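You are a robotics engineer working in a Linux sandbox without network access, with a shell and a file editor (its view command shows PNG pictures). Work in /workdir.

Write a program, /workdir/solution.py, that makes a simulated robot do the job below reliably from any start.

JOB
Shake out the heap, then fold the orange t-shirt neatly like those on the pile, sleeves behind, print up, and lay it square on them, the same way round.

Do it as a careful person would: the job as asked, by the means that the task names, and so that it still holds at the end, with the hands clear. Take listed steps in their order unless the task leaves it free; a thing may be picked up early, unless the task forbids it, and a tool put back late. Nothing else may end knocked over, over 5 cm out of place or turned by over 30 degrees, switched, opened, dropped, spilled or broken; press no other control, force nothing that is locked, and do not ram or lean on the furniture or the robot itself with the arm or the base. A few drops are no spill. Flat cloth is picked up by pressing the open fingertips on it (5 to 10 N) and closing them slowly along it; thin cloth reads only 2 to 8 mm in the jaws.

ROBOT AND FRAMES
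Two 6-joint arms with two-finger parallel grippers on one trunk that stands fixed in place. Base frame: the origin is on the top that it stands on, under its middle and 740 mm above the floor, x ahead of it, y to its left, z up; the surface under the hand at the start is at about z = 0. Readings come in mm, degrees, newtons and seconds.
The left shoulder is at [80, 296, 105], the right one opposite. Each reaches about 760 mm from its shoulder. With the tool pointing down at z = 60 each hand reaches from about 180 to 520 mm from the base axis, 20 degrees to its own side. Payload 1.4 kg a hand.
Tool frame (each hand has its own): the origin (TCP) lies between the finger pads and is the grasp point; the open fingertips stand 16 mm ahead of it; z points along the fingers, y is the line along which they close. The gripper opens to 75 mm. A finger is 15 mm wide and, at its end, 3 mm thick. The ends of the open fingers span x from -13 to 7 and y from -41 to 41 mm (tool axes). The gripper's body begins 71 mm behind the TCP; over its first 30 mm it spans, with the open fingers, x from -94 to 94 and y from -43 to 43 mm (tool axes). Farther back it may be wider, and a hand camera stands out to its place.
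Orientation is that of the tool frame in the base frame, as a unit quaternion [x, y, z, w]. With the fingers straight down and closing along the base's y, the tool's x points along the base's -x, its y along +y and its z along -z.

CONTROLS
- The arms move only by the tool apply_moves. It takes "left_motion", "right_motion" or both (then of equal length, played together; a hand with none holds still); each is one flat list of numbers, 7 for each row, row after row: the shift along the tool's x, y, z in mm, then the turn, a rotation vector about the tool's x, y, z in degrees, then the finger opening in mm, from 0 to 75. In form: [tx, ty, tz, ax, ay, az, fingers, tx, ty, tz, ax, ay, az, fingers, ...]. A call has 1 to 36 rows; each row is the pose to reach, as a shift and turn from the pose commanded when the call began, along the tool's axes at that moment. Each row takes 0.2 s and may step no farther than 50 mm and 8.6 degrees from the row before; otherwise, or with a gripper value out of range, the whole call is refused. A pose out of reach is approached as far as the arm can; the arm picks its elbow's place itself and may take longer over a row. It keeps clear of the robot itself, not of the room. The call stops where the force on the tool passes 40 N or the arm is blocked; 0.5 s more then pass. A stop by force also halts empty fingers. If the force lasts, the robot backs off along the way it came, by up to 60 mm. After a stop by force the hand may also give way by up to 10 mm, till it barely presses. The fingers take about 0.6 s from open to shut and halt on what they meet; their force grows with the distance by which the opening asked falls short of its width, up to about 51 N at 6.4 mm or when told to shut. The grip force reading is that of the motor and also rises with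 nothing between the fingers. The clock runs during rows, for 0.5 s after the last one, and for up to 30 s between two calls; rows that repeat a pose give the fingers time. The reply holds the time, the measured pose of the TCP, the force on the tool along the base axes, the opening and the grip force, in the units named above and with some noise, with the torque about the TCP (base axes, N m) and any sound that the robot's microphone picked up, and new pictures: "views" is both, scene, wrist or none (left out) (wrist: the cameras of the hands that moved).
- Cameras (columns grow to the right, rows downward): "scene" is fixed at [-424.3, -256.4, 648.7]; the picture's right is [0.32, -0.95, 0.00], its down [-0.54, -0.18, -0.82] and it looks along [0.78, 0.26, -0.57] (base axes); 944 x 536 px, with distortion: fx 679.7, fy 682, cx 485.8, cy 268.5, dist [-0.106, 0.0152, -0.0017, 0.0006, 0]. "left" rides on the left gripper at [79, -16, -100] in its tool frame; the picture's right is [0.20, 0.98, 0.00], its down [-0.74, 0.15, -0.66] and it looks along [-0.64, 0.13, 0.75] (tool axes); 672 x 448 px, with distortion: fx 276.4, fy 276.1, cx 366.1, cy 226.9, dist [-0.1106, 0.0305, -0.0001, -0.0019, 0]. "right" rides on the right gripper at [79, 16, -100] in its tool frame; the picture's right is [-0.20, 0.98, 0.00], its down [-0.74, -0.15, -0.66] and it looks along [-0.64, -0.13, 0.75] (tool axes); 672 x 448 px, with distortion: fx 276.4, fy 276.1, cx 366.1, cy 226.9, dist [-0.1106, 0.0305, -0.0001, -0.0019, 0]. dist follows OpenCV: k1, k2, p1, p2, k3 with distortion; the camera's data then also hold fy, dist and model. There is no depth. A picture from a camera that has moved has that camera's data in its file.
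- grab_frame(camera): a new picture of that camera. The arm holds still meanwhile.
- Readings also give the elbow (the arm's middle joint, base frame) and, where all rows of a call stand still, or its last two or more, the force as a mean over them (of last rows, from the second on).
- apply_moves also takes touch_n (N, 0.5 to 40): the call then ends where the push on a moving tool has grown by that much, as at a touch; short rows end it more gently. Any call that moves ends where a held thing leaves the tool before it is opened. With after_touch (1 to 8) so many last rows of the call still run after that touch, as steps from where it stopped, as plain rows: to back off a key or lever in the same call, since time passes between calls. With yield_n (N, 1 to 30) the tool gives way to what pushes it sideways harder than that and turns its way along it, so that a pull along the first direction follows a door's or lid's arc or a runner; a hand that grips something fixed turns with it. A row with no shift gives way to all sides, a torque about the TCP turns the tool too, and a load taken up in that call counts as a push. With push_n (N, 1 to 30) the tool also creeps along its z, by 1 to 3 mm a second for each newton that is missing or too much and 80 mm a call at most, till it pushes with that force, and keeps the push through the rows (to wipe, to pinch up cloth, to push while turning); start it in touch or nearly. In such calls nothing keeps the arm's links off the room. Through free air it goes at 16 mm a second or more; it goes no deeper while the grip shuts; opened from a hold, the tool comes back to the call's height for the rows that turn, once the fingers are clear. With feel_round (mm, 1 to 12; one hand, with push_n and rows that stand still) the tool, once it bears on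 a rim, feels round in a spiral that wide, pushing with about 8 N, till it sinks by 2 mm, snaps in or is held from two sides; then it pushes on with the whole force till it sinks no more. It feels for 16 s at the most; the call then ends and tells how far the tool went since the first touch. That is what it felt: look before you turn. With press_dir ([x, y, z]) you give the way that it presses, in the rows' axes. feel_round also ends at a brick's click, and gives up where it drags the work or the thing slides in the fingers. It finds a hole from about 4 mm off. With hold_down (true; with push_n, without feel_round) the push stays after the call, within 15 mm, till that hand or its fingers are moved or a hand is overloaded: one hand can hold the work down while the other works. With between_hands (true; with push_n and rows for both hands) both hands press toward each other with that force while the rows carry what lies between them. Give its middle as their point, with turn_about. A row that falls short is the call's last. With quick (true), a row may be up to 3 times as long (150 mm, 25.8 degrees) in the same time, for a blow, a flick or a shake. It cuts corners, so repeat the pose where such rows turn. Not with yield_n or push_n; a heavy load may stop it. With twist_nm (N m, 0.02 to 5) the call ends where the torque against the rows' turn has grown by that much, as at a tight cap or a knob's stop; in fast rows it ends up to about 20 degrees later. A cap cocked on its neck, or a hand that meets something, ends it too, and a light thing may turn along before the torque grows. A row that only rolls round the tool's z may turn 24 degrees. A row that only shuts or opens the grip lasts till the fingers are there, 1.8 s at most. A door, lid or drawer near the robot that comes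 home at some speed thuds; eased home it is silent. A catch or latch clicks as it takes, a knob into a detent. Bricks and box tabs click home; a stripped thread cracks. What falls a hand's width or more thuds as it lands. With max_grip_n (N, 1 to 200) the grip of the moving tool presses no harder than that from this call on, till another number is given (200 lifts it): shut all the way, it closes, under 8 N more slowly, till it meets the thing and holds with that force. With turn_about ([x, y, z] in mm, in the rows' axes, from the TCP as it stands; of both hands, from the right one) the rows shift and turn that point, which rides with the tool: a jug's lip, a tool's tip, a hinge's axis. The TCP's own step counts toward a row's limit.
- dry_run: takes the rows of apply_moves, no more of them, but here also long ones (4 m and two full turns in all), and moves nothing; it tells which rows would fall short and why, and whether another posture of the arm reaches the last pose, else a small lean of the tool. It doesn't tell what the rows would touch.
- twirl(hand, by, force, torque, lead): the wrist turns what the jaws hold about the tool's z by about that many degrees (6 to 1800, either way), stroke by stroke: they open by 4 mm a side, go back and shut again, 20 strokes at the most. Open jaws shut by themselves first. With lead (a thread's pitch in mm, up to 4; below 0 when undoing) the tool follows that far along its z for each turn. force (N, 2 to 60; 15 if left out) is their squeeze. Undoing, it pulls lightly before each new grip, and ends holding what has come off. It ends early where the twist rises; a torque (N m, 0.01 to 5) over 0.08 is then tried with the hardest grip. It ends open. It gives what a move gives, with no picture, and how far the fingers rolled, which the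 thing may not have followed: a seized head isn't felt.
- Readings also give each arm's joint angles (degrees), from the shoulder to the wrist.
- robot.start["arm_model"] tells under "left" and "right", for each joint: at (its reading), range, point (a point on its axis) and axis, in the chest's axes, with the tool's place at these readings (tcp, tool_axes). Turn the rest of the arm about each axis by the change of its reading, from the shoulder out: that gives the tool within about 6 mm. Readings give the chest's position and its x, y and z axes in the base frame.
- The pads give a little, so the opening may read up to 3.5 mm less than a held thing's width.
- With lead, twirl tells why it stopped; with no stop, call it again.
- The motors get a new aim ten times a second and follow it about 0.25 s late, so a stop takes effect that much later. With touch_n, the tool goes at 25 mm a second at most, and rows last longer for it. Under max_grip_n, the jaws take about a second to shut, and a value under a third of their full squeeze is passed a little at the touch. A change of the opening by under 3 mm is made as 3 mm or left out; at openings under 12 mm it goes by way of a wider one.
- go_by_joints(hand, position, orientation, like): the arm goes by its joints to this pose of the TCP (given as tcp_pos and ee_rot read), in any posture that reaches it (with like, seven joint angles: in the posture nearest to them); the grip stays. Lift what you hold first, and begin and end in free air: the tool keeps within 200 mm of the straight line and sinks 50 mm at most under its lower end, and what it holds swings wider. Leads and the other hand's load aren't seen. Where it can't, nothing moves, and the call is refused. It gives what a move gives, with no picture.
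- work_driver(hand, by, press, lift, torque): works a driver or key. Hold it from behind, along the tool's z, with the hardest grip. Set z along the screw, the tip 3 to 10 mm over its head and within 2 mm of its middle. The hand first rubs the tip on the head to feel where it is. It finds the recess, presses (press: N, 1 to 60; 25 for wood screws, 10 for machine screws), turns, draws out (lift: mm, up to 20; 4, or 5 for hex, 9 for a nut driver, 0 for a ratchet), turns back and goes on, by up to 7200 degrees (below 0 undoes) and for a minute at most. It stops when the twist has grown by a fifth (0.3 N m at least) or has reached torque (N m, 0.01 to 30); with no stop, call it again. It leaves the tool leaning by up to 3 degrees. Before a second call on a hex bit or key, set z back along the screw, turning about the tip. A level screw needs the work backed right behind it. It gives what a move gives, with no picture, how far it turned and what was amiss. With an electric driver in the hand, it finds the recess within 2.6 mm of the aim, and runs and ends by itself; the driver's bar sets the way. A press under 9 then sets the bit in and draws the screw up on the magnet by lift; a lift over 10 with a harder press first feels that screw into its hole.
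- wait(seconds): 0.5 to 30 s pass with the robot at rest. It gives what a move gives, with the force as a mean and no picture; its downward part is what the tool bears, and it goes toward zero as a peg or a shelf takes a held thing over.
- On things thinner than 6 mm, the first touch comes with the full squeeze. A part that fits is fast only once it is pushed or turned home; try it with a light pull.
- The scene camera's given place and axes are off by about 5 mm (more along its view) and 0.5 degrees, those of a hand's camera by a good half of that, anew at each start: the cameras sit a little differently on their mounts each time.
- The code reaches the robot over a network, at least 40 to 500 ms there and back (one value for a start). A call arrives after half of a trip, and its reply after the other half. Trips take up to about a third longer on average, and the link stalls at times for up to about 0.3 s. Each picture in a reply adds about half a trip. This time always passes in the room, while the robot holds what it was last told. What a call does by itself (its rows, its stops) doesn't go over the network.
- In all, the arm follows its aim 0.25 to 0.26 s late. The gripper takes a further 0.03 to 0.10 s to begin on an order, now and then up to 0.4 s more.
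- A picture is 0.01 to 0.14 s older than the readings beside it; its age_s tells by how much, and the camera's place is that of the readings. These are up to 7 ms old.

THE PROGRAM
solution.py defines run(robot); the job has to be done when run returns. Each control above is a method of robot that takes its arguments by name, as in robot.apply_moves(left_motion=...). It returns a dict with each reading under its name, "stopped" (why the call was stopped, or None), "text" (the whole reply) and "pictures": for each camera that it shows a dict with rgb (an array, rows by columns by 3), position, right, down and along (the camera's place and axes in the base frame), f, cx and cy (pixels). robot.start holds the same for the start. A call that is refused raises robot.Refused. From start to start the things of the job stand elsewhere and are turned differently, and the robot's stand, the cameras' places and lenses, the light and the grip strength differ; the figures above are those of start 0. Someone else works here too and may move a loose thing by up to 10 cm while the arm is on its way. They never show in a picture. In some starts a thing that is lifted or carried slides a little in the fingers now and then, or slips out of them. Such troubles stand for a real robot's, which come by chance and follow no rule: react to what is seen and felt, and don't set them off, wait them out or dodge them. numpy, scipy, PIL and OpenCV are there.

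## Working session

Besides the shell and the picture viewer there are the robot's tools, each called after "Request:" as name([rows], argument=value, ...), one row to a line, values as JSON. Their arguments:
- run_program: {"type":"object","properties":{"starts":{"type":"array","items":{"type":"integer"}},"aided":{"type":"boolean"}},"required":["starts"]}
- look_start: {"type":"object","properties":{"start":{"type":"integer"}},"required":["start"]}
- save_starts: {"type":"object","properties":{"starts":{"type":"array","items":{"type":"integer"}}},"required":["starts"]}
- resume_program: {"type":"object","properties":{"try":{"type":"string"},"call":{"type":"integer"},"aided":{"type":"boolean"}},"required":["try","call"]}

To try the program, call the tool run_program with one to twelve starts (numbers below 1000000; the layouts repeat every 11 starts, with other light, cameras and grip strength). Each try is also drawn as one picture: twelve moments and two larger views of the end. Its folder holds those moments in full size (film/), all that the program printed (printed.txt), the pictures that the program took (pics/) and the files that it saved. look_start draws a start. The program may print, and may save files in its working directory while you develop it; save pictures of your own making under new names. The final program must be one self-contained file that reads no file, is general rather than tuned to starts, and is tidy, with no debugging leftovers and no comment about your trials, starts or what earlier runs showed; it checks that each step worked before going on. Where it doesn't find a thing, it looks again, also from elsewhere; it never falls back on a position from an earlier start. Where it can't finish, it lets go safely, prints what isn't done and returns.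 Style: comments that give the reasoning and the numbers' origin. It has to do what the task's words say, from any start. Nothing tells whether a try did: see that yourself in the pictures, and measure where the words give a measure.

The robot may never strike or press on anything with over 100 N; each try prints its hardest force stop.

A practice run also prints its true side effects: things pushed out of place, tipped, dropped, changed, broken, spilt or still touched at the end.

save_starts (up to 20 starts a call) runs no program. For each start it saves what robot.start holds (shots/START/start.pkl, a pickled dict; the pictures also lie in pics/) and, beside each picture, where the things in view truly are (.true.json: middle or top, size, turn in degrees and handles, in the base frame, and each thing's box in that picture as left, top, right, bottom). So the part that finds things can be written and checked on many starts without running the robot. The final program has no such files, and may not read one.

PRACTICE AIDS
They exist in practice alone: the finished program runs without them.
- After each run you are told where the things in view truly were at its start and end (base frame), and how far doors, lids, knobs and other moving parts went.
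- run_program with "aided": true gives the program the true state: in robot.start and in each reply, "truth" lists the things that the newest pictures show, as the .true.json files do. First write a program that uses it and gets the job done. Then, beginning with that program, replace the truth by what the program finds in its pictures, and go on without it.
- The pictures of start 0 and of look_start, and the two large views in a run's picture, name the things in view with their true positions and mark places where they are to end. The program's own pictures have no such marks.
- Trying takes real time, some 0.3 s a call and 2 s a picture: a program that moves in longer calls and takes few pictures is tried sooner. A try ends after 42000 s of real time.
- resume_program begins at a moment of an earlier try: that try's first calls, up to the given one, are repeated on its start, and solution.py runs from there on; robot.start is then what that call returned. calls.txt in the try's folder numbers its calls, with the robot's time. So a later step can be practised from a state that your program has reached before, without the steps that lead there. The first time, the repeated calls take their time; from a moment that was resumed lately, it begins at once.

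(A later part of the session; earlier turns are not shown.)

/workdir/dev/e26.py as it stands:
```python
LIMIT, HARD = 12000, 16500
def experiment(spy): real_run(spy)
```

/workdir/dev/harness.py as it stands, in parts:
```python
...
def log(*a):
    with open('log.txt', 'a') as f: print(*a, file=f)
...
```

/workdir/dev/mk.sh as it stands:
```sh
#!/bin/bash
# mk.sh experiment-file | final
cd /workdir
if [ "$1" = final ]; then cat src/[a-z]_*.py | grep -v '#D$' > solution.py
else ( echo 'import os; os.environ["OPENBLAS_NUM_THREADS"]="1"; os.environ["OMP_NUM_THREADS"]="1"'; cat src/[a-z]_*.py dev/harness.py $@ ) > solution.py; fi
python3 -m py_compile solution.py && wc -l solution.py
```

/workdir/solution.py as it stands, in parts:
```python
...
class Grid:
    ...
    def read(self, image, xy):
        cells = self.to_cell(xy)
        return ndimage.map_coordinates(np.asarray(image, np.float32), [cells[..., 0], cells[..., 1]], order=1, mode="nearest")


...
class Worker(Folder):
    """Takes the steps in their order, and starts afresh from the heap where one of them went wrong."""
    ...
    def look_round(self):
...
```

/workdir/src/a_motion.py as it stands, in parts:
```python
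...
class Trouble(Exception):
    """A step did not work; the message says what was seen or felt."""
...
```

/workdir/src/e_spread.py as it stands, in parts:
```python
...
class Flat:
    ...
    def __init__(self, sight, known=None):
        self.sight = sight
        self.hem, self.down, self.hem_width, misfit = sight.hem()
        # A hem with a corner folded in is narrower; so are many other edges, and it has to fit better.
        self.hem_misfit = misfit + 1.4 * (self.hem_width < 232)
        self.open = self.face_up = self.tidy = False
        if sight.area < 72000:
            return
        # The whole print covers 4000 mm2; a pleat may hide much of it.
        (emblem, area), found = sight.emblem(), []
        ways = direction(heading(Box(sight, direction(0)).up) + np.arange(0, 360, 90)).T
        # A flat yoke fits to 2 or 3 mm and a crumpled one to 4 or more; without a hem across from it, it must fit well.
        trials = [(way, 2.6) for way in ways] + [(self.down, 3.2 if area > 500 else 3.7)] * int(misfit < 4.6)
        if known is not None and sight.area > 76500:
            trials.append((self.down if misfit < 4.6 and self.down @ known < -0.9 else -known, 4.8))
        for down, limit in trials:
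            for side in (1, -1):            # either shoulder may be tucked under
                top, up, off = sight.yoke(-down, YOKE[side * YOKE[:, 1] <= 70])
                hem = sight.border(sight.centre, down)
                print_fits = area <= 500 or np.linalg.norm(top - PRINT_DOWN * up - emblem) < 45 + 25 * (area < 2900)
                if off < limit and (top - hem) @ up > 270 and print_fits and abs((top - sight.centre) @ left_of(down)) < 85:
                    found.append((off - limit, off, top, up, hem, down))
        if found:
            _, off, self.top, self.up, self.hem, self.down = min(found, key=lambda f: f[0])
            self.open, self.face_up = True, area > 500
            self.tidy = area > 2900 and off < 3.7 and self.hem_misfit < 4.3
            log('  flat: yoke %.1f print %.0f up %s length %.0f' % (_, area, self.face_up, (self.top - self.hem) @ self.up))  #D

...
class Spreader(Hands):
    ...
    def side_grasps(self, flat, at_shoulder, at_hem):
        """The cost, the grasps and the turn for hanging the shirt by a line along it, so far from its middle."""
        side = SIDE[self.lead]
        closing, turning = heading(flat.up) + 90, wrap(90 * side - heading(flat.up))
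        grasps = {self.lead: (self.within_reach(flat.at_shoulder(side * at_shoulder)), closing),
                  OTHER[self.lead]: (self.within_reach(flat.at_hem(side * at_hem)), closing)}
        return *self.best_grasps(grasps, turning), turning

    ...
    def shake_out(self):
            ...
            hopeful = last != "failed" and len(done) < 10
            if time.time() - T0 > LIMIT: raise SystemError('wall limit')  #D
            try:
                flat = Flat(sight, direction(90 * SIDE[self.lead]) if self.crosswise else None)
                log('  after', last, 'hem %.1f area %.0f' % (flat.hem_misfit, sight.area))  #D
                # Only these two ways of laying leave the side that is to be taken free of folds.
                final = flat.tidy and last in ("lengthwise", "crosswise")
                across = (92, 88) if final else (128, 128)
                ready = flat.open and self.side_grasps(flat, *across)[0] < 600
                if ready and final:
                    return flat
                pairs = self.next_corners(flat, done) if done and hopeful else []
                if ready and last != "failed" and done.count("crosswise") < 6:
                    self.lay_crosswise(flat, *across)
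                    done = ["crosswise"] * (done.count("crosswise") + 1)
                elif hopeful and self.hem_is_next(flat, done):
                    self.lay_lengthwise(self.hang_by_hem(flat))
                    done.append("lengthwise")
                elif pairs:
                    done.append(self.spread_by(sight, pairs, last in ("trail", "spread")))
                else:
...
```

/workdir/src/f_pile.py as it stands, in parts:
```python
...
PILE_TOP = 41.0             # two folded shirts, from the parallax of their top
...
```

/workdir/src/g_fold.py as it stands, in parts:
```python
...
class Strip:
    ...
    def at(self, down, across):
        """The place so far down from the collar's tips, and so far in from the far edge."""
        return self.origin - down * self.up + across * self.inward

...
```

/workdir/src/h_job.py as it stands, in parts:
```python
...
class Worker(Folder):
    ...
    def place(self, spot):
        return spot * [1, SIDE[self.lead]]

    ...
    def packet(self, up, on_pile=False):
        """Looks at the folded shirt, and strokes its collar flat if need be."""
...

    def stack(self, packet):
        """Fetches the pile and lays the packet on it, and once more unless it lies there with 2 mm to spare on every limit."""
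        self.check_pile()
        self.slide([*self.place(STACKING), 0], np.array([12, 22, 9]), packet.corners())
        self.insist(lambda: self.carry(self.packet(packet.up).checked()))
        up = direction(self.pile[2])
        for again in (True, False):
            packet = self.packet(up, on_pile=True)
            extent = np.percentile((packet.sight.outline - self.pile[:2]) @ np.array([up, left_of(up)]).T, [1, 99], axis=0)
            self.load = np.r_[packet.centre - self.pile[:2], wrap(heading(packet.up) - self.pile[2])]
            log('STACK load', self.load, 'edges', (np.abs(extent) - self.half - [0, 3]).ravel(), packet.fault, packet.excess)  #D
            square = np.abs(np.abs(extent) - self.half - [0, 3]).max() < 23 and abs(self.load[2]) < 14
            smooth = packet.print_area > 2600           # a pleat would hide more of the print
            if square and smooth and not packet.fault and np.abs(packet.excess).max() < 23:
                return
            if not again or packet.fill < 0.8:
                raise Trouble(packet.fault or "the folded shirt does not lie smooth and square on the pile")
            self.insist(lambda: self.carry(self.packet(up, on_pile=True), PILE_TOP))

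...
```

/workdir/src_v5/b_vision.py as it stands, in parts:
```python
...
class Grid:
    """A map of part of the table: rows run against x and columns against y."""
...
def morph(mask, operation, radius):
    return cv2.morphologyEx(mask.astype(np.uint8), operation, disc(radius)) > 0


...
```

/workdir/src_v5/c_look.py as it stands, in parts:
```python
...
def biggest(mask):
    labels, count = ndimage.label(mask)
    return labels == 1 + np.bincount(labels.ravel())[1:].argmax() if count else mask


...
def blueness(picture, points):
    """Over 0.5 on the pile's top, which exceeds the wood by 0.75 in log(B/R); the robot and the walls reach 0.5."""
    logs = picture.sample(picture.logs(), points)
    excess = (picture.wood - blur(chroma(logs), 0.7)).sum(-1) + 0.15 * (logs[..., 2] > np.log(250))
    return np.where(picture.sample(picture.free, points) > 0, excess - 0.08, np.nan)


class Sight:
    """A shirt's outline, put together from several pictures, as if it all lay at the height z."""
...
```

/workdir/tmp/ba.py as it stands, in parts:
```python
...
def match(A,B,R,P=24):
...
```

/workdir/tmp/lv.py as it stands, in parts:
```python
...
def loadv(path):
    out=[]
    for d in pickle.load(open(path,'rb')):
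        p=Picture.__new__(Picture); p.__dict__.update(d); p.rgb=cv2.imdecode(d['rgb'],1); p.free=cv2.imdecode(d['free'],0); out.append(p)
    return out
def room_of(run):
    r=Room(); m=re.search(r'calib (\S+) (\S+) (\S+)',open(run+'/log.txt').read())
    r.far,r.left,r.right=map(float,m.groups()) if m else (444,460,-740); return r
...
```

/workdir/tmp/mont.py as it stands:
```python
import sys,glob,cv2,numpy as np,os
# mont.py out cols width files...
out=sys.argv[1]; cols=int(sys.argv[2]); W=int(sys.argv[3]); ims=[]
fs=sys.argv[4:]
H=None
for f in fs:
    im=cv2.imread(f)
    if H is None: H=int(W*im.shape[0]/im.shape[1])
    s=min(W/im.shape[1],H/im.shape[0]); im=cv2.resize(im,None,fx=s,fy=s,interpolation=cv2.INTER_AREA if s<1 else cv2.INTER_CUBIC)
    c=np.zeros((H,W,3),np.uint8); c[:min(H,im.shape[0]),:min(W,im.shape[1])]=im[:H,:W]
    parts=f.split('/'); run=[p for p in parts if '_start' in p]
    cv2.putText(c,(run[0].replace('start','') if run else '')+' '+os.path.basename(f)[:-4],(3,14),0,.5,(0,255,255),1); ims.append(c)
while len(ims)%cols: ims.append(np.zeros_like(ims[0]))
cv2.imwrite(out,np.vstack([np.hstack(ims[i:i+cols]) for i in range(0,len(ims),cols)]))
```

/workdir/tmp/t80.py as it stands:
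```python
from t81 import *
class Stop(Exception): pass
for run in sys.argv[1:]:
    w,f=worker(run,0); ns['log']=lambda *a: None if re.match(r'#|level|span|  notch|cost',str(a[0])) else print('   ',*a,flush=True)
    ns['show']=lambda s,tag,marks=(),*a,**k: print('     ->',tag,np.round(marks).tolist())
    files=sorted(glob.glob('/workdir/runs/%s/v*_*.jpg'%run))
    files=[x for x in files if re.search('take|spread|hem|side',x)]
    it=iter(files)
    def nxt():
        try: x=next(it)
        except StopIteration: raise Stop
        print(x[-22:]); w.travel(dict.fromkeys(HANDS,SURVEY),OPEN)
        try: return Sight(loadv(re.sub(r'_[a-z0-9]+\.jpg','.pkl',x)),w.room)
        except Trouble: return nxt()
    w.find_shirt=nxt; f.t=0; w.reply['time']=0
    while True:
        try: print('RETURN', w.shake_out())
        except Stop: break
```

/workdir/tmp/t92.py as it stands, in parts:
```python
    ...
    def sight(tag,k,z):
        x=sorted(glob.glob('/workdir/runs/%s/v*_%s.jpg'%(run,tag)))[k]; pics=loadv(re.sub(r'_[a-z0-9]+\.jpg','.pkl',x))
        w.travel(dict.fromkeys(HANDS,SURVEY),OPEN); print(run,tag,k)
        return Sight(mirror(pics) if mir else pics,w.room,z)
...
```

```bash
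cd /workdir/runs/037_start79; grep -v "^  plan\|push plan" log.txt | cut -c1-200; ls
```

```text
#1 go_by 0 rows t=328.4 wall=2801 
#2 go_by 0 rows t=329.2 wall=2803 
#3 apply 14 rows t=332.9 wall=2813  | l [260. 129. 315.] F[-0.  0.  1.] o74.5 g0 | r [ 261. -129.  315.] F[ 1.  0. -0.] o74.9 g0
#4 wait 0 rows t=334.0 wall=2816 
#7 apply 14 rows t=338.0 wall=2829  | l [213. 268. 182.] F[ 0. -2.  2.] o74.5 g0 | r [ 232. -304.  242.] F[-1. -0. -1.] o74.9 g0
#8 wait 0 rows t=339.1 wall=2832 
packet [295.3 162.4] 77 [173. 182.] 0.93 
  view 1 packet call 9 area 29200 unseen 0
  print 3176.0 [2.5 0.7] extent [-87.5 -91.6] [95.1 91.1] like [195.8 181. ]
  neck 75
BRUSH left 6.332552901276922e-10
#10 apply 30 rows t=347.0 wall=2849  | l [294. 167. 124.] F[-0.  0.  0.] o74.5 g0 | r [ 232. -305.  242.] F[ 0.  1. -0.] o74.9 g0
#11 apply 1 rows t=347.8 wall=2851  | l [295. 166. 101.] F[ 0. -0.  1.] o74.5 g0
#12 apply 15 rows t=351.4 wall=2891  | l [322. 287. 108.] F[-1. -1. -0.] o74.5 g0
#13 apply 25 rows t=357.4 wall=2901  | l [260. 127. 314.] F[-1. -0.  2.] o74.5 g0 | r [ 259. -129.  315.] F[ 0.  0. -0.] o74.9 g0
#14 wait 0 rows t=358.5 wall=2903 
#17 apply 14 rows t=362.6 wall=2915  | l [246. 300. 205.] F[ 0. -1.  1.] o74.5 g0 | r [ 232. -305.  241.] F[-1.  0.  2.] o74.9 g0
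#18 wait 0 rows t=363.7 wall=2917 
packet [301.7 179.1] 74 [200.6 182.5] 0.93 
  view 2 packet call 19 area 34024 unseen 0
  print 3396.0 [-12.7   2.2] extent [-101.5  -91.6] [111.3  91.2] like [195.8 181. ]
  neck 109
course 44.61784342868873
#20 apply 18 rows t=369.3 wall=2934  | l [230. 305. 239.] F[-0.  0. -1.] o59.5 g0 | r [262.  88. 138.] F[ 1. -1.  0.] o57.0 g0
#21 apply 1 rows t=370.1 wall=2937  | r [263.  88. 112.] F[ 1. -0.  0.] o57.0 g0
#22 apply 4 rows t=371.6 wall=2946  | r [265.  89.  48.] F[-1. -3.  5.] o57.0 g0
level {'right': np.float64(2.155838638784438)} {'right': -0.6000000000000001}
#23 apply 5 rows t=373.2 wall=2975  | r [269. 107.  48.] F[-1. -2.  0.] o57.0 g0
#24 apply 8 rows t=375.5 wall=3033  | r [266. 102.  34.] F[ 0. -1.  2.] o3.8 g37
#25 apply 11 rows t=378.4 wall=3111  | r [148.  70.  38.] F[1. 2. 0.] o3.8 g36
#26 apply 9 rows t=380.8 wall=3175  | r [115.  30. 126.] F[-0.  1. -1.] o26.6 g0
#27 apply 14 rows t=384.9 wall=3185  | l [260. 129. 315.] F[-0.  1. -1.] o74.5 g0 | r [ 260. -127.  314.] F[-0.  0. -1.] o74.9 g0
#28 wait 0 rows t=386.1 wall=3188 
packet [225.3 116.7] 42 [191.9 183.4] 0.94 
  view 3 packet call 30 area 33084 unseen 0
  print 3648.0 [-20.5  -0.6] extent [-97.1 -93. ] [104.1  93.6] like [195.8 181. ]
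  neck 113
#31 apply 16 rows t=390.8 wall=3202  | l [231. 305. 241.] F[-0.  0.  0.] o74.5 g0 | r [ 123. -492.  247.] F[-1.  0.  1.] o74.9 g0
#32 wait 0 rows t=391.9 wall=3206 
#34 apply 35 rows t=400.0 wall=3226  | l [231. 305. 241.] F[ 0. -1. -0.] o74.5 g0 | r [ 126. -496.  229.] F[-1. -0. -2.] o74.9 g0
#35 wait 0 rows t=401.1 wall=3229 
pile [ 131.1 -522.6] 14 [184.6 169.3] 0.95 
  view 4 pile call 36 area 29600 unseen 0
  expect [ 296.  -497.8    2.7]
#37 apply 30 rows t=415.6 wall=3266  | l [231. 305. 241.] F[-0.  0.  1.] o74.5 g0 | r [ -11. -576.  149.] F[-0. -2.  2.] o74.9 g0
#38 apply 7 rows t=417.7 wall=3271  | r [  -7. -575.   25.] F[-3.  0.  8.] o74.9 g0
level 6.451267830058619
#39 apply 15 rows t=421.3 wall=3285  | r [ 183. -522.   34.] F[-1. -1.  0.] o74.9 g0
#41 apply 6 rows t=423.4 wall=3292  | r [ 161. -523.  150.] F[ 1.  0. -0.] o74.9 g0
#42 apply 4 rows t=424.9 wall=3296  | l [231. 305. 241.] F[0. 0. 0.] o74.5 g0 | r [ 271. -490.  255.] F[-1.  1. -2.] o74.9 g0
#43 wait 0 rows t=426.0 wall=3298 
#45 apply 4 rows t=427.7 wall=3304  | l [231. 305. 241.] F[-1.  1. -0.] o74.5 g0 | r [ 213. -514.  256.] F[ 1. -1.  1.] o74.9 g0
#46 wait 0 rows t=428.8 wall=3306 
pile [ 288.7 -502.1] 5 [183.5 166.9] 0.95 
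  view 5 pile call 47 area 29036 unseen 0
  expect [ 271.7 -207.5    4.7]
#48 apply 15 rows t=440.8 wall=3340  | l [231. 305. 241.] F[1. 0. 0.] o74.5 g0 | r [ 306. -635.  150.] F[-1.  1. -1.] o74.9 g0
#49 apply 7 rows t=442.8 wall=3345  | r [ 306. -631.   24.] F[ 1. -3.  5.] o74.9 g0
level 4.622370644610658
#50 apply 27 rows t=449.0 wall=3378  | r [ 283. -311.   28.] F[ 1. -0.  0.] o74.9 g0
#52 apply 6 rows t=451.1 wall=3387  | r [ 284. -334.  146.] F[-1.  1. -0.] o74.9 g0
#53 apply 5 rows t=452.8 wall=3392  | l [231. 305. 241.] F[1. 1. 0.] o74.5 g0 | r [ 252. -233.  226.] F[ 0. -1.  0.] o74.9 g0
#54 wait 0 rows t=453.9 wall=3395 
#56 apply 2 rows t=455.5 wall=3400  | l [231. 305. 241.] F[ 0.  0. -0.] o74.5 g0 | r [ 209. -232.  229.] F[-0. -2.  0.] o74.9 g0
#57 wait 0 rows t=456.6 wall=3403 
pile [ 264.5 -206.1] 8 [181.3 166.2] 0.95 
  view 6 pile call 58 area 28496 unseen 0
SLID [ 271.4 -205.1    7.7] goal [ 278. -200.    0.]
#59 apply 14 rows t=460.5 wall=3414  | l [260. 130. 315.] F[0. 0. 0.] o74.5 g0 | r [ 259. -129.  314.] F[-1. -1.  0.] o74.9 g0
#60 wait 0 rows t=461.7 wall=3417 
packet [224.1 117.2] 42 [191.7 184.1] 0.94 
  view 7 packet call 62 area 33136 unseen 0
  print 3576.0 [-20.6  -0.2] extent [-98.1 -93.4] [103.2  94.4] like [193.3 178.2]
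  neck 113
#63 apply 15 rows t=467.1 wall=3433  | l [165. 239. 128.] F[1. 0. 0.] o62.6 g0 | r [320.  36. 133.] F[-1.  0. -0.] o63.0 g0
#64 apply 4 rows t=468.5 wall=3437  | l [187. 207. 103.] F[1. 1. 1.] o62.6 g0 | r [293.  71. 107.] F[-1. -2. -1.] o63.0 g0
#65 apply 5 rows t=470.6 wall=3464  | l [189. 205.  32.] F[-0.  3.  6.] o62.6 g0 | r [293.  73.  46.] F[-3. -2.  3.] o62.6 g0
level {'left': np.float64(-1.3009121204304304), 'right': np.float64(5.098878478460474)} {'left': -0.20000000000000018, 'right': np.float64(1.098878478460474)}
#66 apply 5 rows t=472.3 wall=3515  | l [207. 184.  33.] F[-0. -0. -1.] o62.6 g0 | r [274.  94.  48.] F[-1. -1.  4.] o63.0 g0
#67 apply 8 rows t=475.1 wall=3591  | l [201. 193.  27.] F[ 2. -2.  2.] o4.5 g52 | r [280.  87.  35.] F[-2.  0.  2.] o8.0 g34
aside [-1.5 11.4  0. ]
#68 apply 36 rows t=483.5 wall=3848  | l [134.  44. 224.] F[ 2. -2. -1.] o4.2 g52 | r [194. -71. 224.] F[-1.  2.  1.] o7.7 g34
#69 apply 22 rows t=488.5 wall=4041  | l [ 151. -138.  219.] F[ 0. -4. -0.] o4.2 g52 | r [ 161. -274.  222.] F[ 0.  2. -0.] o7.3 g33
#71 apply 22 rows t=493.8 wall=4162  | l [ 294. -122.   75.] F[-2. -3.  0.] o4.2 g52 | r [ 303. -269.   72.] F[-1.  3.  2.] o7.3 g32
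#72 apply 9 rows t=496.3 wall=4200  | l [292. -62. 151.] F[-0. -1. -3.] o25.9 g0 | r [ 298. -325.  151.] F[ 0.  1. -1.] o25.9 g0
#73 apply 15 rows t=500.0 wall=4206  | l [233. 305. 241.] F[ 1. -0.  0.] o74.9 g0 | r [ 242. -229.  237.] F[ 0. -0.  2.] o74.5 g0
#74 wait 0 rows t=501.1 wall=4208 
#76 apply 2 rows t=502.3 wall=4211  | l [233. 305. 241.] F[ 0. -0. -0.] o74.9 g0 | r [ 232. -208.  266.] F[ 0.  0. -2.] o74.5 g0
#77 wait 0 rows t=503.4 wall=4213 
packet [ 267.5 -199.1] 9 [191.4 187.8] 0.94 
  view 8 packet call 78 area 33736 unseen 7
  print 3528.0 [-10.6  -0.5] extent [-96.7 -94.6] [102.2  94.7] like [193.3 178.2]
  neck 99
STACK load [-3.9  6.   1. ] edges [ 1.5 -0.6 -0.5 12.2] None [-1.9  9.7]
FINISHED
calls.txt
film
film.png
h04_push_s.jpg
h05_push_s.jpg
h07_over_s.jpg
log.txt
pics
printed.txt
solution.py
v01.pkl
v01_packet.jpg
v02.pkl
v02_packet.jpg
v03.pkl
v03_packet.jpg
v04.pkl
v04_pile.jpg
v05.pkl
v05_pile.jpg
v06.pkl
v06_pile.jpg
v07.pkl
v07_packet.jpg
v08.pkl
v08_packet.jpg
```

```bash
cd /workdir; python3 tmp/mont.py tmp/m.jpg 3 600 runs/037_start79/v*packet.jpg
```

```text
(no output)
```

View /workdir/tmp/m.jpg

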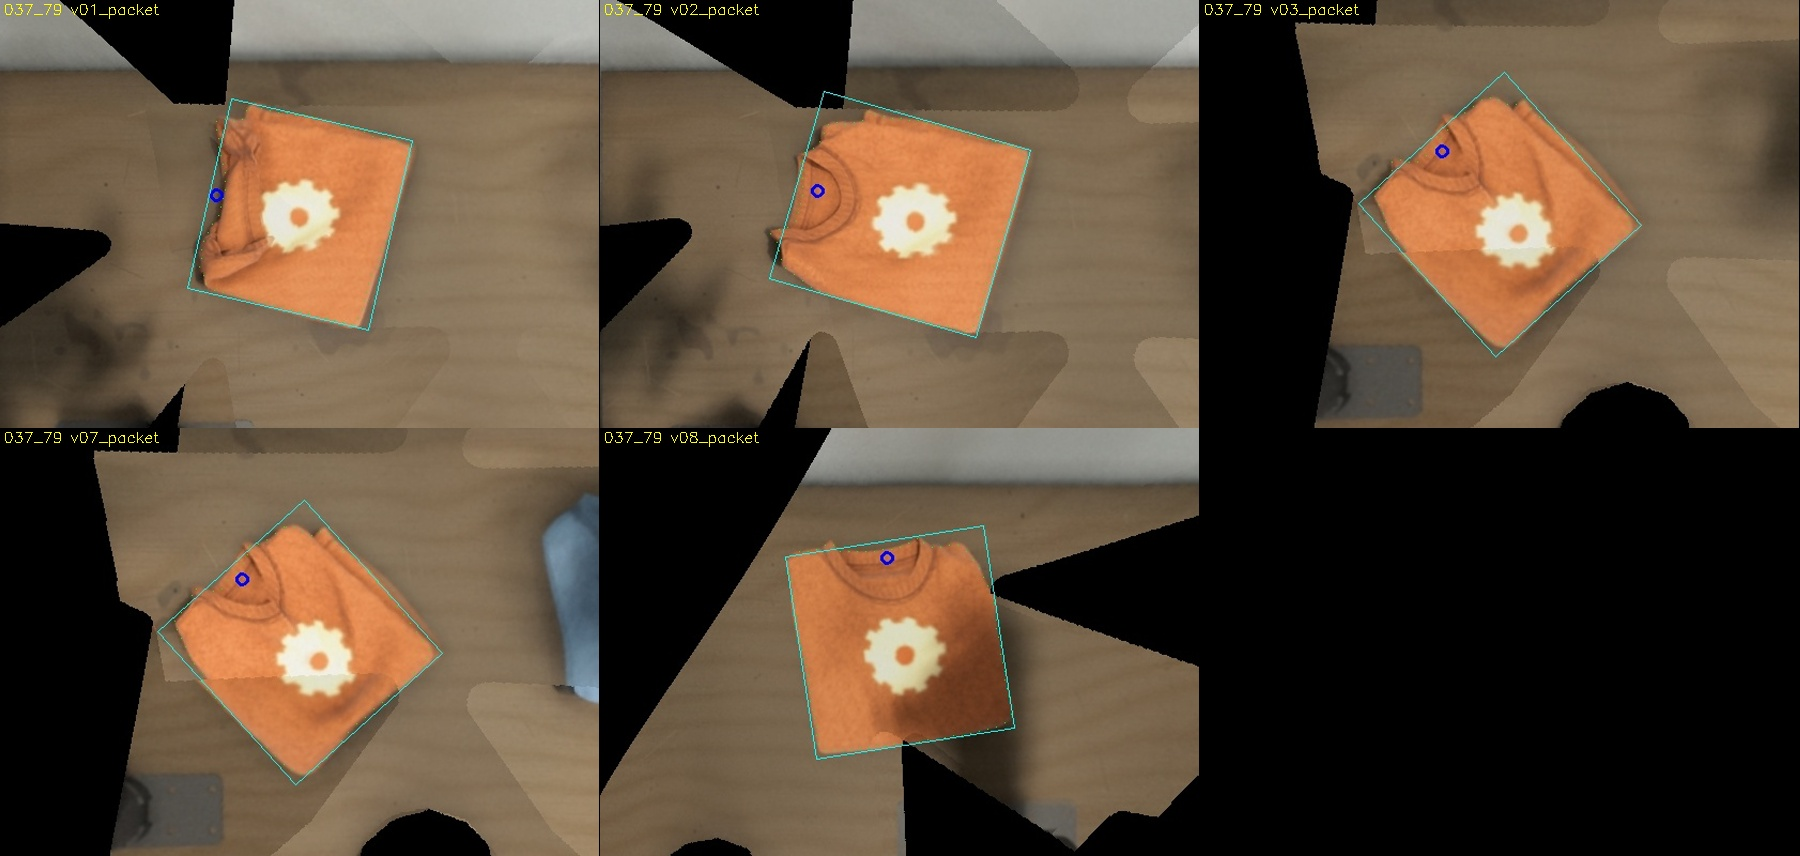

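```bash
cd /workdir; cp -r src src_v6; ./dev/mk.sh final; grep -nE "\b(log|show|shots|show_box|save_state|traceback|time\.time|LIMIT|T0)\b *[(.>]" solution.py | grep -v "np.log"; python3 -m pyflakes solution.py 2>&1 | head; python3 - <<'E'
import ast,builtins,symtable
src=open('/workdir/solution.py').read()
top=symtable.symtable(src,'s','exec'); known={s.get_name() for s in top.get_symbols() if s.is_assigned() or s.is_imported() or s.is_namespace()}|set(dir(builtins))
def walk(t):
    for s in t.get_symbols():
        if s.is_global() and s.is_referenced() and s.get_name() not in known: print('UNDEFINED',s.get_name(),t.get_name())
    for c in t.get_children(): walk(c)
walk(top); print('max line',max(map(len,src.splitlines())))
E
cat >> solution.py <<'E'


def run(robot):
    worker = Worker(robot)
    worker.look_round()
    raise RuntimeError("partial check only; pile at %s" % worker.pile.round())
E
```

```text
1935 solution.py
410:    """log(R/G) and log(G/B): shade drops out, and a colour cast only shifts them."""
577:    # The cloth exceeds the wood by 0.35 in log(R/G) and 0.22 in log(G/B); clipped red leaves the second.
585:    """Over 0.5 on the pile's top, which exceeds the wood by 0.75 in log(B/R); the robot and the walls reach 0.5."""
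python3.13: No module named pyflakes
max line 130
```

Request:
run_program(starts=[0], aided=true)

```text
start 0: the program crashed; ended at 31 s after 21 calls; force stops 0; side effects: none; picture: runs/038_start0/film.png
truly, at the start (base frame, mm): small orange t-shirt middle [188.0, -86.0, 22.0], its own corners (two of the hem, then the upper outer ends) [[276.0, -80.0, 2.0], [216.0, -10.0, 10.0], [134.0, 6.0, 15.0], [207.0, -190.0, 1.0]], the middle of its top edge [96.0, -26.0, 7.0], 23% lying open; folded blue t-shirt middle [179.0, -508.0, 30.0], turned -112.0 degrees; folded grey t-shirt middle [178.0, -517.0, 10.0], turned -115.0 degrees
truly, at the end (base frame, mm): small orange t-shirt middle [188.0, -86.0, 22.0], its own corners (two of the hem, then the upper outer ends) [[276.0, -80.0, 2.0], [216.0, -10.0, 10.0], [134.0, 6.0, 15.0], [207.0, -190.0, 1.0]], the middle of its top edge [96.0, -26.0, 7.0], 23% lying open; folded blue t-shirt middle [179.0, -508.0, 30.0], turned -112.0 degrees; folded grey t-shirt middle [178.0, -517.0, 10.0], turned -115.0 degrees
Traceback (most recent call last):
  File "solution.py", line 1941, in run
    raise RuntimeError("partial check only; pile at %s" % worker.pile.round())
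RuntimeError: partial check only; pile at [ 178. -513.  -22.]
```

```bash
cd /workdir; python3 - <<'E'
p='src/e_spread.py'; s=open(p).read()
s=s.replace("""        if sight.area < 72000:
            return
""","""        if sight.area < 72000 or sight.grid.read(sight.depth, sight.centre[None]) < 20:
            return
""")
s=s.replace("""                ready = flat.open and self.side_grasps(flat, *across)[0] < 600
""","""                ready = flat.open and last != "failed" and self.side_grasps(flat, *across)[0] < 600
""")
s=s.replace("""                if ready and last != "failed" and done.count("crosswise") < 6:""","""                if ready and done.count("crosswise") < 6:""")
open(p,'w').write(s)
E
./dev/mk.sh dev/e26.py; grep -l Refused runs/03[4-7]*/log.txt runs/03[4-7]*/printed.txt; grep -hE "^[A-Za-z]*Error" runs/03[3-7]*/log.txt | sort | uniq -c
cd tmp; cat > t109.py <<'E'
from lv import *
ns['show_box']=lambda *a,**k: None; ns['log']=lambda *a: None
for run in sorted(glob.glob('/workdir/runs/03[56]_*')):
    L=open(run+'/log.txt').read().splitlines(); room=room_of(run)
    for i,l in enumerate(L):
        m=re.match(r'  view (\d+) packet',l)
        if not m: continue
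        v=int(m.group(1)); h=re.match(r'packet \[ *(\S+) +(\S+) *\] (\S+)',L[i-1]); c=np.array([float(h.group(1)),float(h.group(2))])
        ps=loadv(run+'/v%02d.pkl'%v); onp=ps[0].hand==ps[1].hand and abs(c[1])>160 and abs(ps[0].place[1])>175 if len(ps)>1 else False
        if not onp: continue
        g=Grid((c[0]-260,c[0]+260),(c[1]-260,c[1]+260),2.0); s=Sight(ps,room,58,g)
        sc=np.fmin.reduce(np.array([blueness(p,g.at(PILE_TOP-9)) for p in ps]))
        on=(g.xy[...,0]<room.far)&(g.xy[...,1]<room.left)&(g.xy[...,1]>room.right)
        blue=biggest(morph((sc>0.5)&on,cv2.MORPH_OPEN,2))
        st=[x for x in L[i:i+5] if x.startswith('STACK')]
        print(run[-11:],v,'blue area',blue.sum()*4,'reach %.0f'%(-s.depth[blue].min() if blue.any() else 0),st[0][:75] if st else 'home')
E
python3 t109.py
```

```text
2058 solution.py
     13 SystemError: wall limit
035_start60 18 blue area 0 reach 0 STACK load [-6.2 -6.5  6. ] edges [[ 5.9 14.9]
035_start60 21 blue area 0 reach 0 home
035_start64 18 blue area 0 reach 0 STACK load [ 7.5 10.7  5. ] edges [[-8.6 -7.5]
035_start64 21 blue area 0 reach 0 home
035_start66 18 blue area 0 reach 0 STACK load [ 4.8 -1.3  6. ] edges [[-6.7 16.3]
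035_start66 20 blue area 0 reach 0 home
035_start68 17 blue area 0 reach 0 STACK load [0.4 8.3 7. ] edges [[-5.9 -0.6]
035_start68 21 blue area 0 reach 0 home
035_start71 18 blue area 0 reach 0 STACK load [2.6 0.4 7. ] edges [[-6.2  8.7]
035_start71 24 blue area 0 reach 0 home
036_start72 21 blue area 0 reach 0 STACK load [ 1.8 13.5  3. ] edges [ -4.1 -12.    6.8  10.7] None [-4.  -7.7
036_start72 26 blue area 0 reach 0 home
036_start73 26 blue area 0 reach 0 STACK load [ 0. -4.  1.] edges [-2.4 21.6  2.7 15. ] the folded shirt is no
036_start73 27 blue area 0 reach 0 home
036_start73 28 blue area 0 reach 0 STACK load [-9.6 -0.3  2. ] edges [17.4 19.5  1.9 18.1] the folded shirt is
036_start73 29 blue area 0 reach 0 home
036_start73 30 blue area 0 reach 0 STACK load [-10.1   3.9  -1. ] edges [25.2 11.6  3.7 18.4] the folded shirt
036_start76 32 blue area 0 reach 0 STACK load [5.5 1.2 1. ] edges [-9.7 -0.3  6.2 -1.8] None [-6.6 -5.2]
036_start76 37 blue area 0 reach 0 home
036_start77 36 blue area 0 reach 0 STACK load [ 4.9 -8.6  1. ] edges [-10.7   9.7   5.9  -7.9] None [-10.6   0
036_start77 39 blue area 0 reach 0 home
036_start78 31 blue area 0 reach 0 STACK load [  0.1 -20.5  -1. ] edges [ -4.7  17.4   4.4 -22.5] None [-8.7 -
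036_start78 32 blue area 88 reach 22 home
036_start78 33 blue area 0 reach 0 STACK load [ -6.4 -22.   -1. ] edges [  2.9  26.7  -1.8 -21. ] None [-7.9  
036_start78 34 blue area 0 reach 0 home
036_start78 35 blue area 792 reach 25 STACK load [ -5.  -30.9  -3. ] edges [ -0.1  39.6  -3.7 -28.8] None [-11.9 
036_start79 19 blue area 0 reach 0 STACK load [3.8 4.5 3. ] edges [-10.8   1.1  12.1  11.2] None [-9.5  9.5]
036_start79 23 blue area 0 reach 0 home
036_start80 20 blue area 0 reach 0 STACK load [2.  0.9 4. ] edges [-3.1  2.4  3.4 -1.9] None [-2.3 -7.5]
036_start80 25 blue area 0 reach 0 home
036_start82 28 blue area 0 reach 0 STACK load [-0.1 -3.   2. ] edges [-7.6  1.7 -4.8  0.3] None [-14.5  -5.5]
036_start82 32 blue area 0 reach 0 home
```

```bash
cd /workdir; python3 - <<'E'
p='src/h_job.py'; s=open(p).read()
s=s.replace('''    def stack(self, packet):
''','''    def pile_shows(self, sight):
        """Whether more of the pile is seen than a shirt within 25 mm of its edges leaves bare; someone may have moved it."""
        try:
            return Sight(sight.pictures, self.room, PILE_TOP, sight.grid, blueness).area > 25 * 2 * self.half[0]
        except Trouble:
            return False

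    def stack(self, packet):
''')
s=s.replace('''            square = np.abs(''','''            if self.pile_shows(packet.sight):
                raise Trouble("the pile is not under the folded shirt")
            square = np.abs(''')
open(p,'w').write(s)
E
./dev/mk.sh dev/e26.py; cd tmp; python3 - <<'E'
s=open('t109.py').read()
i=s.index("        sc=np.fmin"); 
s=s[:i]+'''        try: a=Sight(ps,room,PILE_TOP,g,blueness).area
        except Trouble: a=0
        print(run[-2:],v,a,end=' | ')
'''
open('t110.py','w').write(s)
E
python3 t110.py; echo; timeout 500 python3 t80.py 036_start79 036_start74 2>&1 | grep -v crowd | cut -c1-150 | tail -70
```

```text
2067 solution.py
60 18 0 | 60 21 0 | 64 18 0 | 64 21 0 | 66 18 0 | 66 20 0 | 68 17 0 | 68 21 0 | 71 18 0 | 71 24 0 | 72 21 0 | 72 26 0 | 73 26 0 | 73 27 0 | 73 28 0 | 73 29 0 | 73 30 0 | 76 32 0 | 76 37 0 | 77 36 0 | 77 39 0 | 78 31 0 | 78 32 0 | 78 33 0 | 78 34 0 | 78 35 0 | 79 19 0 | 79 23 0 | 80 20 0 | 80 25 0 | 82 28 0 | 82 32 0 | 
     -> side128 [[142.0, 117.0], [405.0, 133.0]]
6_start74/v02_take.jpg
      after None hem 4.6 area 29904
     -> take [[113.0, -160.0]]
6_start74/v03_take.jpg
      after trail hem 5.1 area 39984
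     -> take [[311.0, 53.0]]
start74/v04_spread.jpg
      after trail hem 5.2 area 40124
     -> spread [[258.0, 217.0], [268.0, -183.0]]
start74/v05_spread.jpg
      after spread hem 7.1 area 41316
     -> spread [[312.0, -153.0], [178.0, -212.0]]
start74/v06_spread.jpg
      after spread hem 5.8 area 77256
     -> spread [[128.0, 151.0], [402.0, 38.0]]
start74/v07_spread.jpg
      after spread hem 8.4 area 40584
     -> spread [[177.0, 53.0], [107.0, -174.0]]
start74/v08_spread.jpg
      after spread hem 5.1 area 57636
     -> spread [[384.0, 114.0], [378.0, -125.0]]
start74/v09_spread.jpg
      after spread hem 4.6 area 69500
     -> spread [[403.0, 80.0], [403.0, -117.0]]
start74/v10_spread.jpg
      after spread hem 4.3 area 71216
     -> take [[134.0, 95.0]]
start74/v11_spread.jpg
      after trail hem 3.3 area 66860
     -> hem [[385.0, 104.0], [373.0, -140.0]]
tart74/v12_side128.jpg
      flat: yoke -0.3 print 3984 up True length 336
      after lengthwise hem 5.3 area 87636
     -> side128 [[139.0, 59.0], [374.0, 121.0]]
6_start74/v13_take.jpg
      flat: yoke -0.4 print 0 up False length 360
      after crosswise hem 2.8 area 90624
     -> side128 [[187.0, -146.0], [139.0, 122.0]]
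start74/v14_spread.jpg
      after crosswise hem 4.8 area 59200
     -> spread [[253.0, 211.0], [155.0, -169.0]]
start74/v15_spread.jpg
      after spread hem 5.4 area 67624
     -> spread [[183.0, 198.0], [367.0, 121.0]]
tart74/v16_side128.jpg
      flat: yoke -1.4 print 4340 up True length 374
      after spread hem 4.1 area 90700
     -> side128 [[155.0, -151.0], [109.0, 148.0]]
tart74/v17_side128.jpg
      flat: yoke -1.4 print 0 up False length 307
      after crosswise hem 5.6 area 86764
     -> side128 [[158.0, -69.0], [186.0, 173.0]]
36_start74/v18_hem.jpg
      after crosswise hem 2.5 area 75964
     -> hem [[364.0, 214.0], [184.0, 149.0]]
tart74/v19_side128.jpg
      flat: yoke -0.8 print 0 up False length 287
      after lengthwise hem 2.1 area 77264
     -> side128 [[173.0, 113.0], [397.0, 123.0]]
36_start74/v20_hem.jpg
      after crosswise hem 4.3 area 72732
     -> hem [[124.0, -140.0], [359.0, -151.0]]
start74/v21_spread.jpg
      after lengthwise hem 4.1 area 61416
     -> spread [[232.0, 115.0], [198.0, -82.0]]
tart74/v22_side128.jpg
      flat: yoke -0.7 print 0 up False length 290
      after spread hem 4.3 area 72912
     -> side128 [[403.0, -132.0], [184.0, -128.0]]
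```

```bash
cd /workdir; sed -i 's/^PATIENCE = 2400.0 .*/PATIENCE = 2200.0           # seconds after which the shirt is not taken up again: some eighty handlings/' src/e_spread.py; ./dev/mk.sh final; cat > dev/undef.py <<'E'
import builtins,symtable
src=open('/workdir/solution.py').read()
top=symtable.symtable(src,'s','exec'); known={s.get_name() for s in top.get_symbols() if s.is_assigned() or s.is_imported() or s.is_namespace()}|set(dir(builtins))
def walk(t):
    for s in t.get_symbols():
        if s.is_global() and s.is_referenced() and s.get_name() not in known: print('UNDEFINED',s.get_name(),t.get_name())
    for c in t.get_children(): walk(c)
walk(top); print('max line',max(map(len,src.splitlines())))
E
python3 dev/undef.py; grep -n "open(\|pickle\|#D" solution.py; rm -rf src_v6; cp -r src src_v6; cp solution.py tmp/solution_v6.py; tail -150 solution.py
```

```text
1944 solution.py
max line 130
        self.check_hold(HANDS)
        self.follow(HANDS, postures[5:], 0.4)
        self.withdraw(HANDS)


# ---------------------------------------------------------------- the job

# The shirt is handled between the arms. Both hands can lay it on the pile only there, too, so the pile is
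# slid in for that and back afterwards. Places are (x, y toward the leading hand's side).
STACKING, WAITING, READY, ASIDE, BEYOND = np.array([[278.0, 200], [295, 400], [170, -70], [250, -130], [230, 625]])


class Worker(Folder):
    """Takes the steps in their order, and starts afresh from the heap where one of them went wrong."""

    home = None         # the pose in which the pile is to be left

    def place(self, spot):
        return spot * [1, SIDE[self.lead]]

    def insist(self, step):
        """Looks and tries again where the fingers took nothing."""
        for self.misses in range(3):
            try:
                return step()
            except Missed:
                continue
        raise Trouble("the fingers keep missing the cloth")

    def check_pile(self):
        """Looks at the pile afresh. If someone has moved it meanwhile, it is to end moved as much."""
        before = self.pile
        self.find_pile(before)
        if np.linalg.norm((self.pile - before)[:2]) > 35:
            self.home = self.home + self.pile - before

    def set_aside(self, spot):
        """Puts the shirt down in a heap at this place."""
        sight = self.find_shirt()
        h = self.take(sight, sight.corner(-np.linalg.norm(sight.outline - spot, axis=1)))
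        self.hoist(h, spot)
        self.go(*[{h: self.natural(h, spot, z), "pace": 0.7} for z in (300, 60)])
        self.release([h])

    def make_room(self):
        """Slides the pile out from between the arms, if it is there, after taking the shirt off it and out of its way."""
        side = SIDE[self.lead]
        if abs(self.pile[1]) > WAITING[1] - 50:
            return
        in_the_way = side * (self.find_shirt().centre[1] - self.pile[1]) > 150
        self.insist(lambda: self.set_aside(self.place(BEYOND if in_the_way else ASIDE)))
        self.load = None
        self.find_pile(self.pile)
        if self.slide([*self.place(WAITING), self.home[2]], np.array([20, 12, 20]))[0] > 70:
            raise Trouble("the pile could not be slid out of the way")

    def packet(self, up, on_pile=False):
        """Looks at the folded shirt, and strokes its collar flat if need be."""
        for strokes_left in (2, 1, 0):
            sight = self.inspect(self.pile[:2], LOAD_OUTLINE, redness) if on_pile else self.survey(20)
            packet = Packet(sight, up, 2 * self.half + [0, 6])          # the pile's rounded sides make it look 6 mm narrower
            if not (packet.hooded and strokes_left):
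                return packet
            self.brush(packet, PILE_TOP * on_pile)

    def fold(self):
        """Folds the shirt, and leaves it turned so that both hands can take it by its sides. Returns the packet."""
        side = SIDE[self.lead]
        # Each pinch gathers some cloth: the fold comes up to 10 mm inside the place where the fingers took it.
        self.insist(lambda: self.lay_crosswise(self.shake_out(), self.half[1] + 6, self.half[1] + 2))
        self.insist(lambda: self.fold_near_side(Strip(self.survey(8), side)))
        self.insist(lambda: self.fold_in_half(Strip(self.survey(10), side)))
        self.insist(lambda: self.swing_round(self.packet(direction(-90 * side)).checked(), self.place(READY)))
        return self.packet(direction(-45 * side)).checked()

    def pile_shows(self, sight):
        """Whether more of the pile is seen than a shirt within 25 mm of its edges leaves bare; someone may have moved it."""
        try:
            return Sight(sight.pictures, self.room, PILE_TOP, sight.grid, blueness).area > 25 * 2 * self.half[0]
        except Trouble:
            return False

    def stack(self, packet):
        """Fetches the pile and lays the packet on it, and once more unless it lies there with 2 mm to spare on every limit."""
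        self.check_pile()
        self.slide([*self.place(STACKING), 0], np.array([12, 22, 9]), packet.corners())
        self.insist(lambda: self.carry(self.packet(packet.up).checked()))
        up = direction(self.pile[2])
        for again in (True, False):
            packet = self.packet(up, on_pile=True)
            extent = np.percentile((packet.sight.outline - self.pile[:2]) @ np.array([up, left_of(up)]).T, [1, 99], axis=0)
            self.load = np.r_[packet.centre - self.pile[:2], wrap(heading(packet.up) - self.pile[2])]
            if self.pile_shows(packet.sight):
                raise Trouble("the pile is not under the folded shirt")
            square = np.abs(np.abs(extent) - self.half - [0, 3]).max() < 23 and abs(self.load[2]) < 14
            smooth = packet.print_area > 2600           # a pleat would hide more of the print
            if square and smooth and not packet.fault and np.abs(packet.excess).max() < 23:
                return
            if not again or packet.fill < 0.8:
                raise Trouble(packet.fault or "the folded shirt does not lie smooth and square on the pile")
            self.insist(lambda: self.carry(self.packet(up, on_pile=True), PILE_TOP))

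    def slide_home(self):
        """Returns whether the pile is back, within the stated 50 mm and 30 degrees less the cameras' error."""
        shift, turned = self.slide(self.home, np.array([14, 14, 8]))
        return shift < 38 and turned < 22

    def look_round(self):
        pictures = self.settle_in()
        try:
            guess = Sight(pictures, self.room, PILE_TOP, Grid((-60, 470), (-800, 800), 4.0), blueness).centre
        except Trouble:
            guess = self.place(WAITING)
        self.find_pile(guess)
        self.home = self.pile

    def work(self):
        self.look_round()
        while True:
            try:
                self.make_room()
                self.stack(self.fold())
                back = self.slide_home()
                self.packet(direction(self.pile[2]), on_pile=True).checked()
                break
            except Trouble as trouble:
                if self.reply["time"] > PATIENCE - 200:         # too late to get the shirt flat again
                    raise
                print("Starting afresh:", trouble)
                self.put_down()
        if not back:
            raise Trouble("the pile is not quite back in its place")

    def leave(self):
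        """After a failure: puts the shirt down and, if it can, the pile back."""
        self.put_down()
        if self.home is not None and not self.slide_home():
            raise Trouble("the pile could not be slid back")


def run(robot):
    worker = Worker(robot)
    for step in (worker.work, worker.leave):
        try:
            step()
            break
        except (Trouble, robot.Refused) as trouble:
            print("Not done:", trouble)
    worker.anchor()
    worker.move({**dict.fromkeys(HANDS, PARKED), "grip": OPEN})
```

```bash
cd /workdir; python3 - <<'E'
p='src/h_job.py'; s=open(p).read()
s=s.replace('''        """Looks at the pile afresh. If someone has moved it meanwhile, it is to end moved as much."""
        before = self.pile
''','''        """Looks at the bare pile afresh. If someone has moved it meanwhile, it is to end moved as much."""
        before, self.load = self.pile, None
''')
open(p,'w').write(s)
E
./dev/mk.sh final; python3 dev/undef.py; grep -n "before, self.load" solution.py; rm -rf src_v6; cp -r src src_v6; cp solution.py tmp/solution_v6.py
```

```text
1944 solution.py
max line 130
1826:        before, self.load = self.pile, None
```

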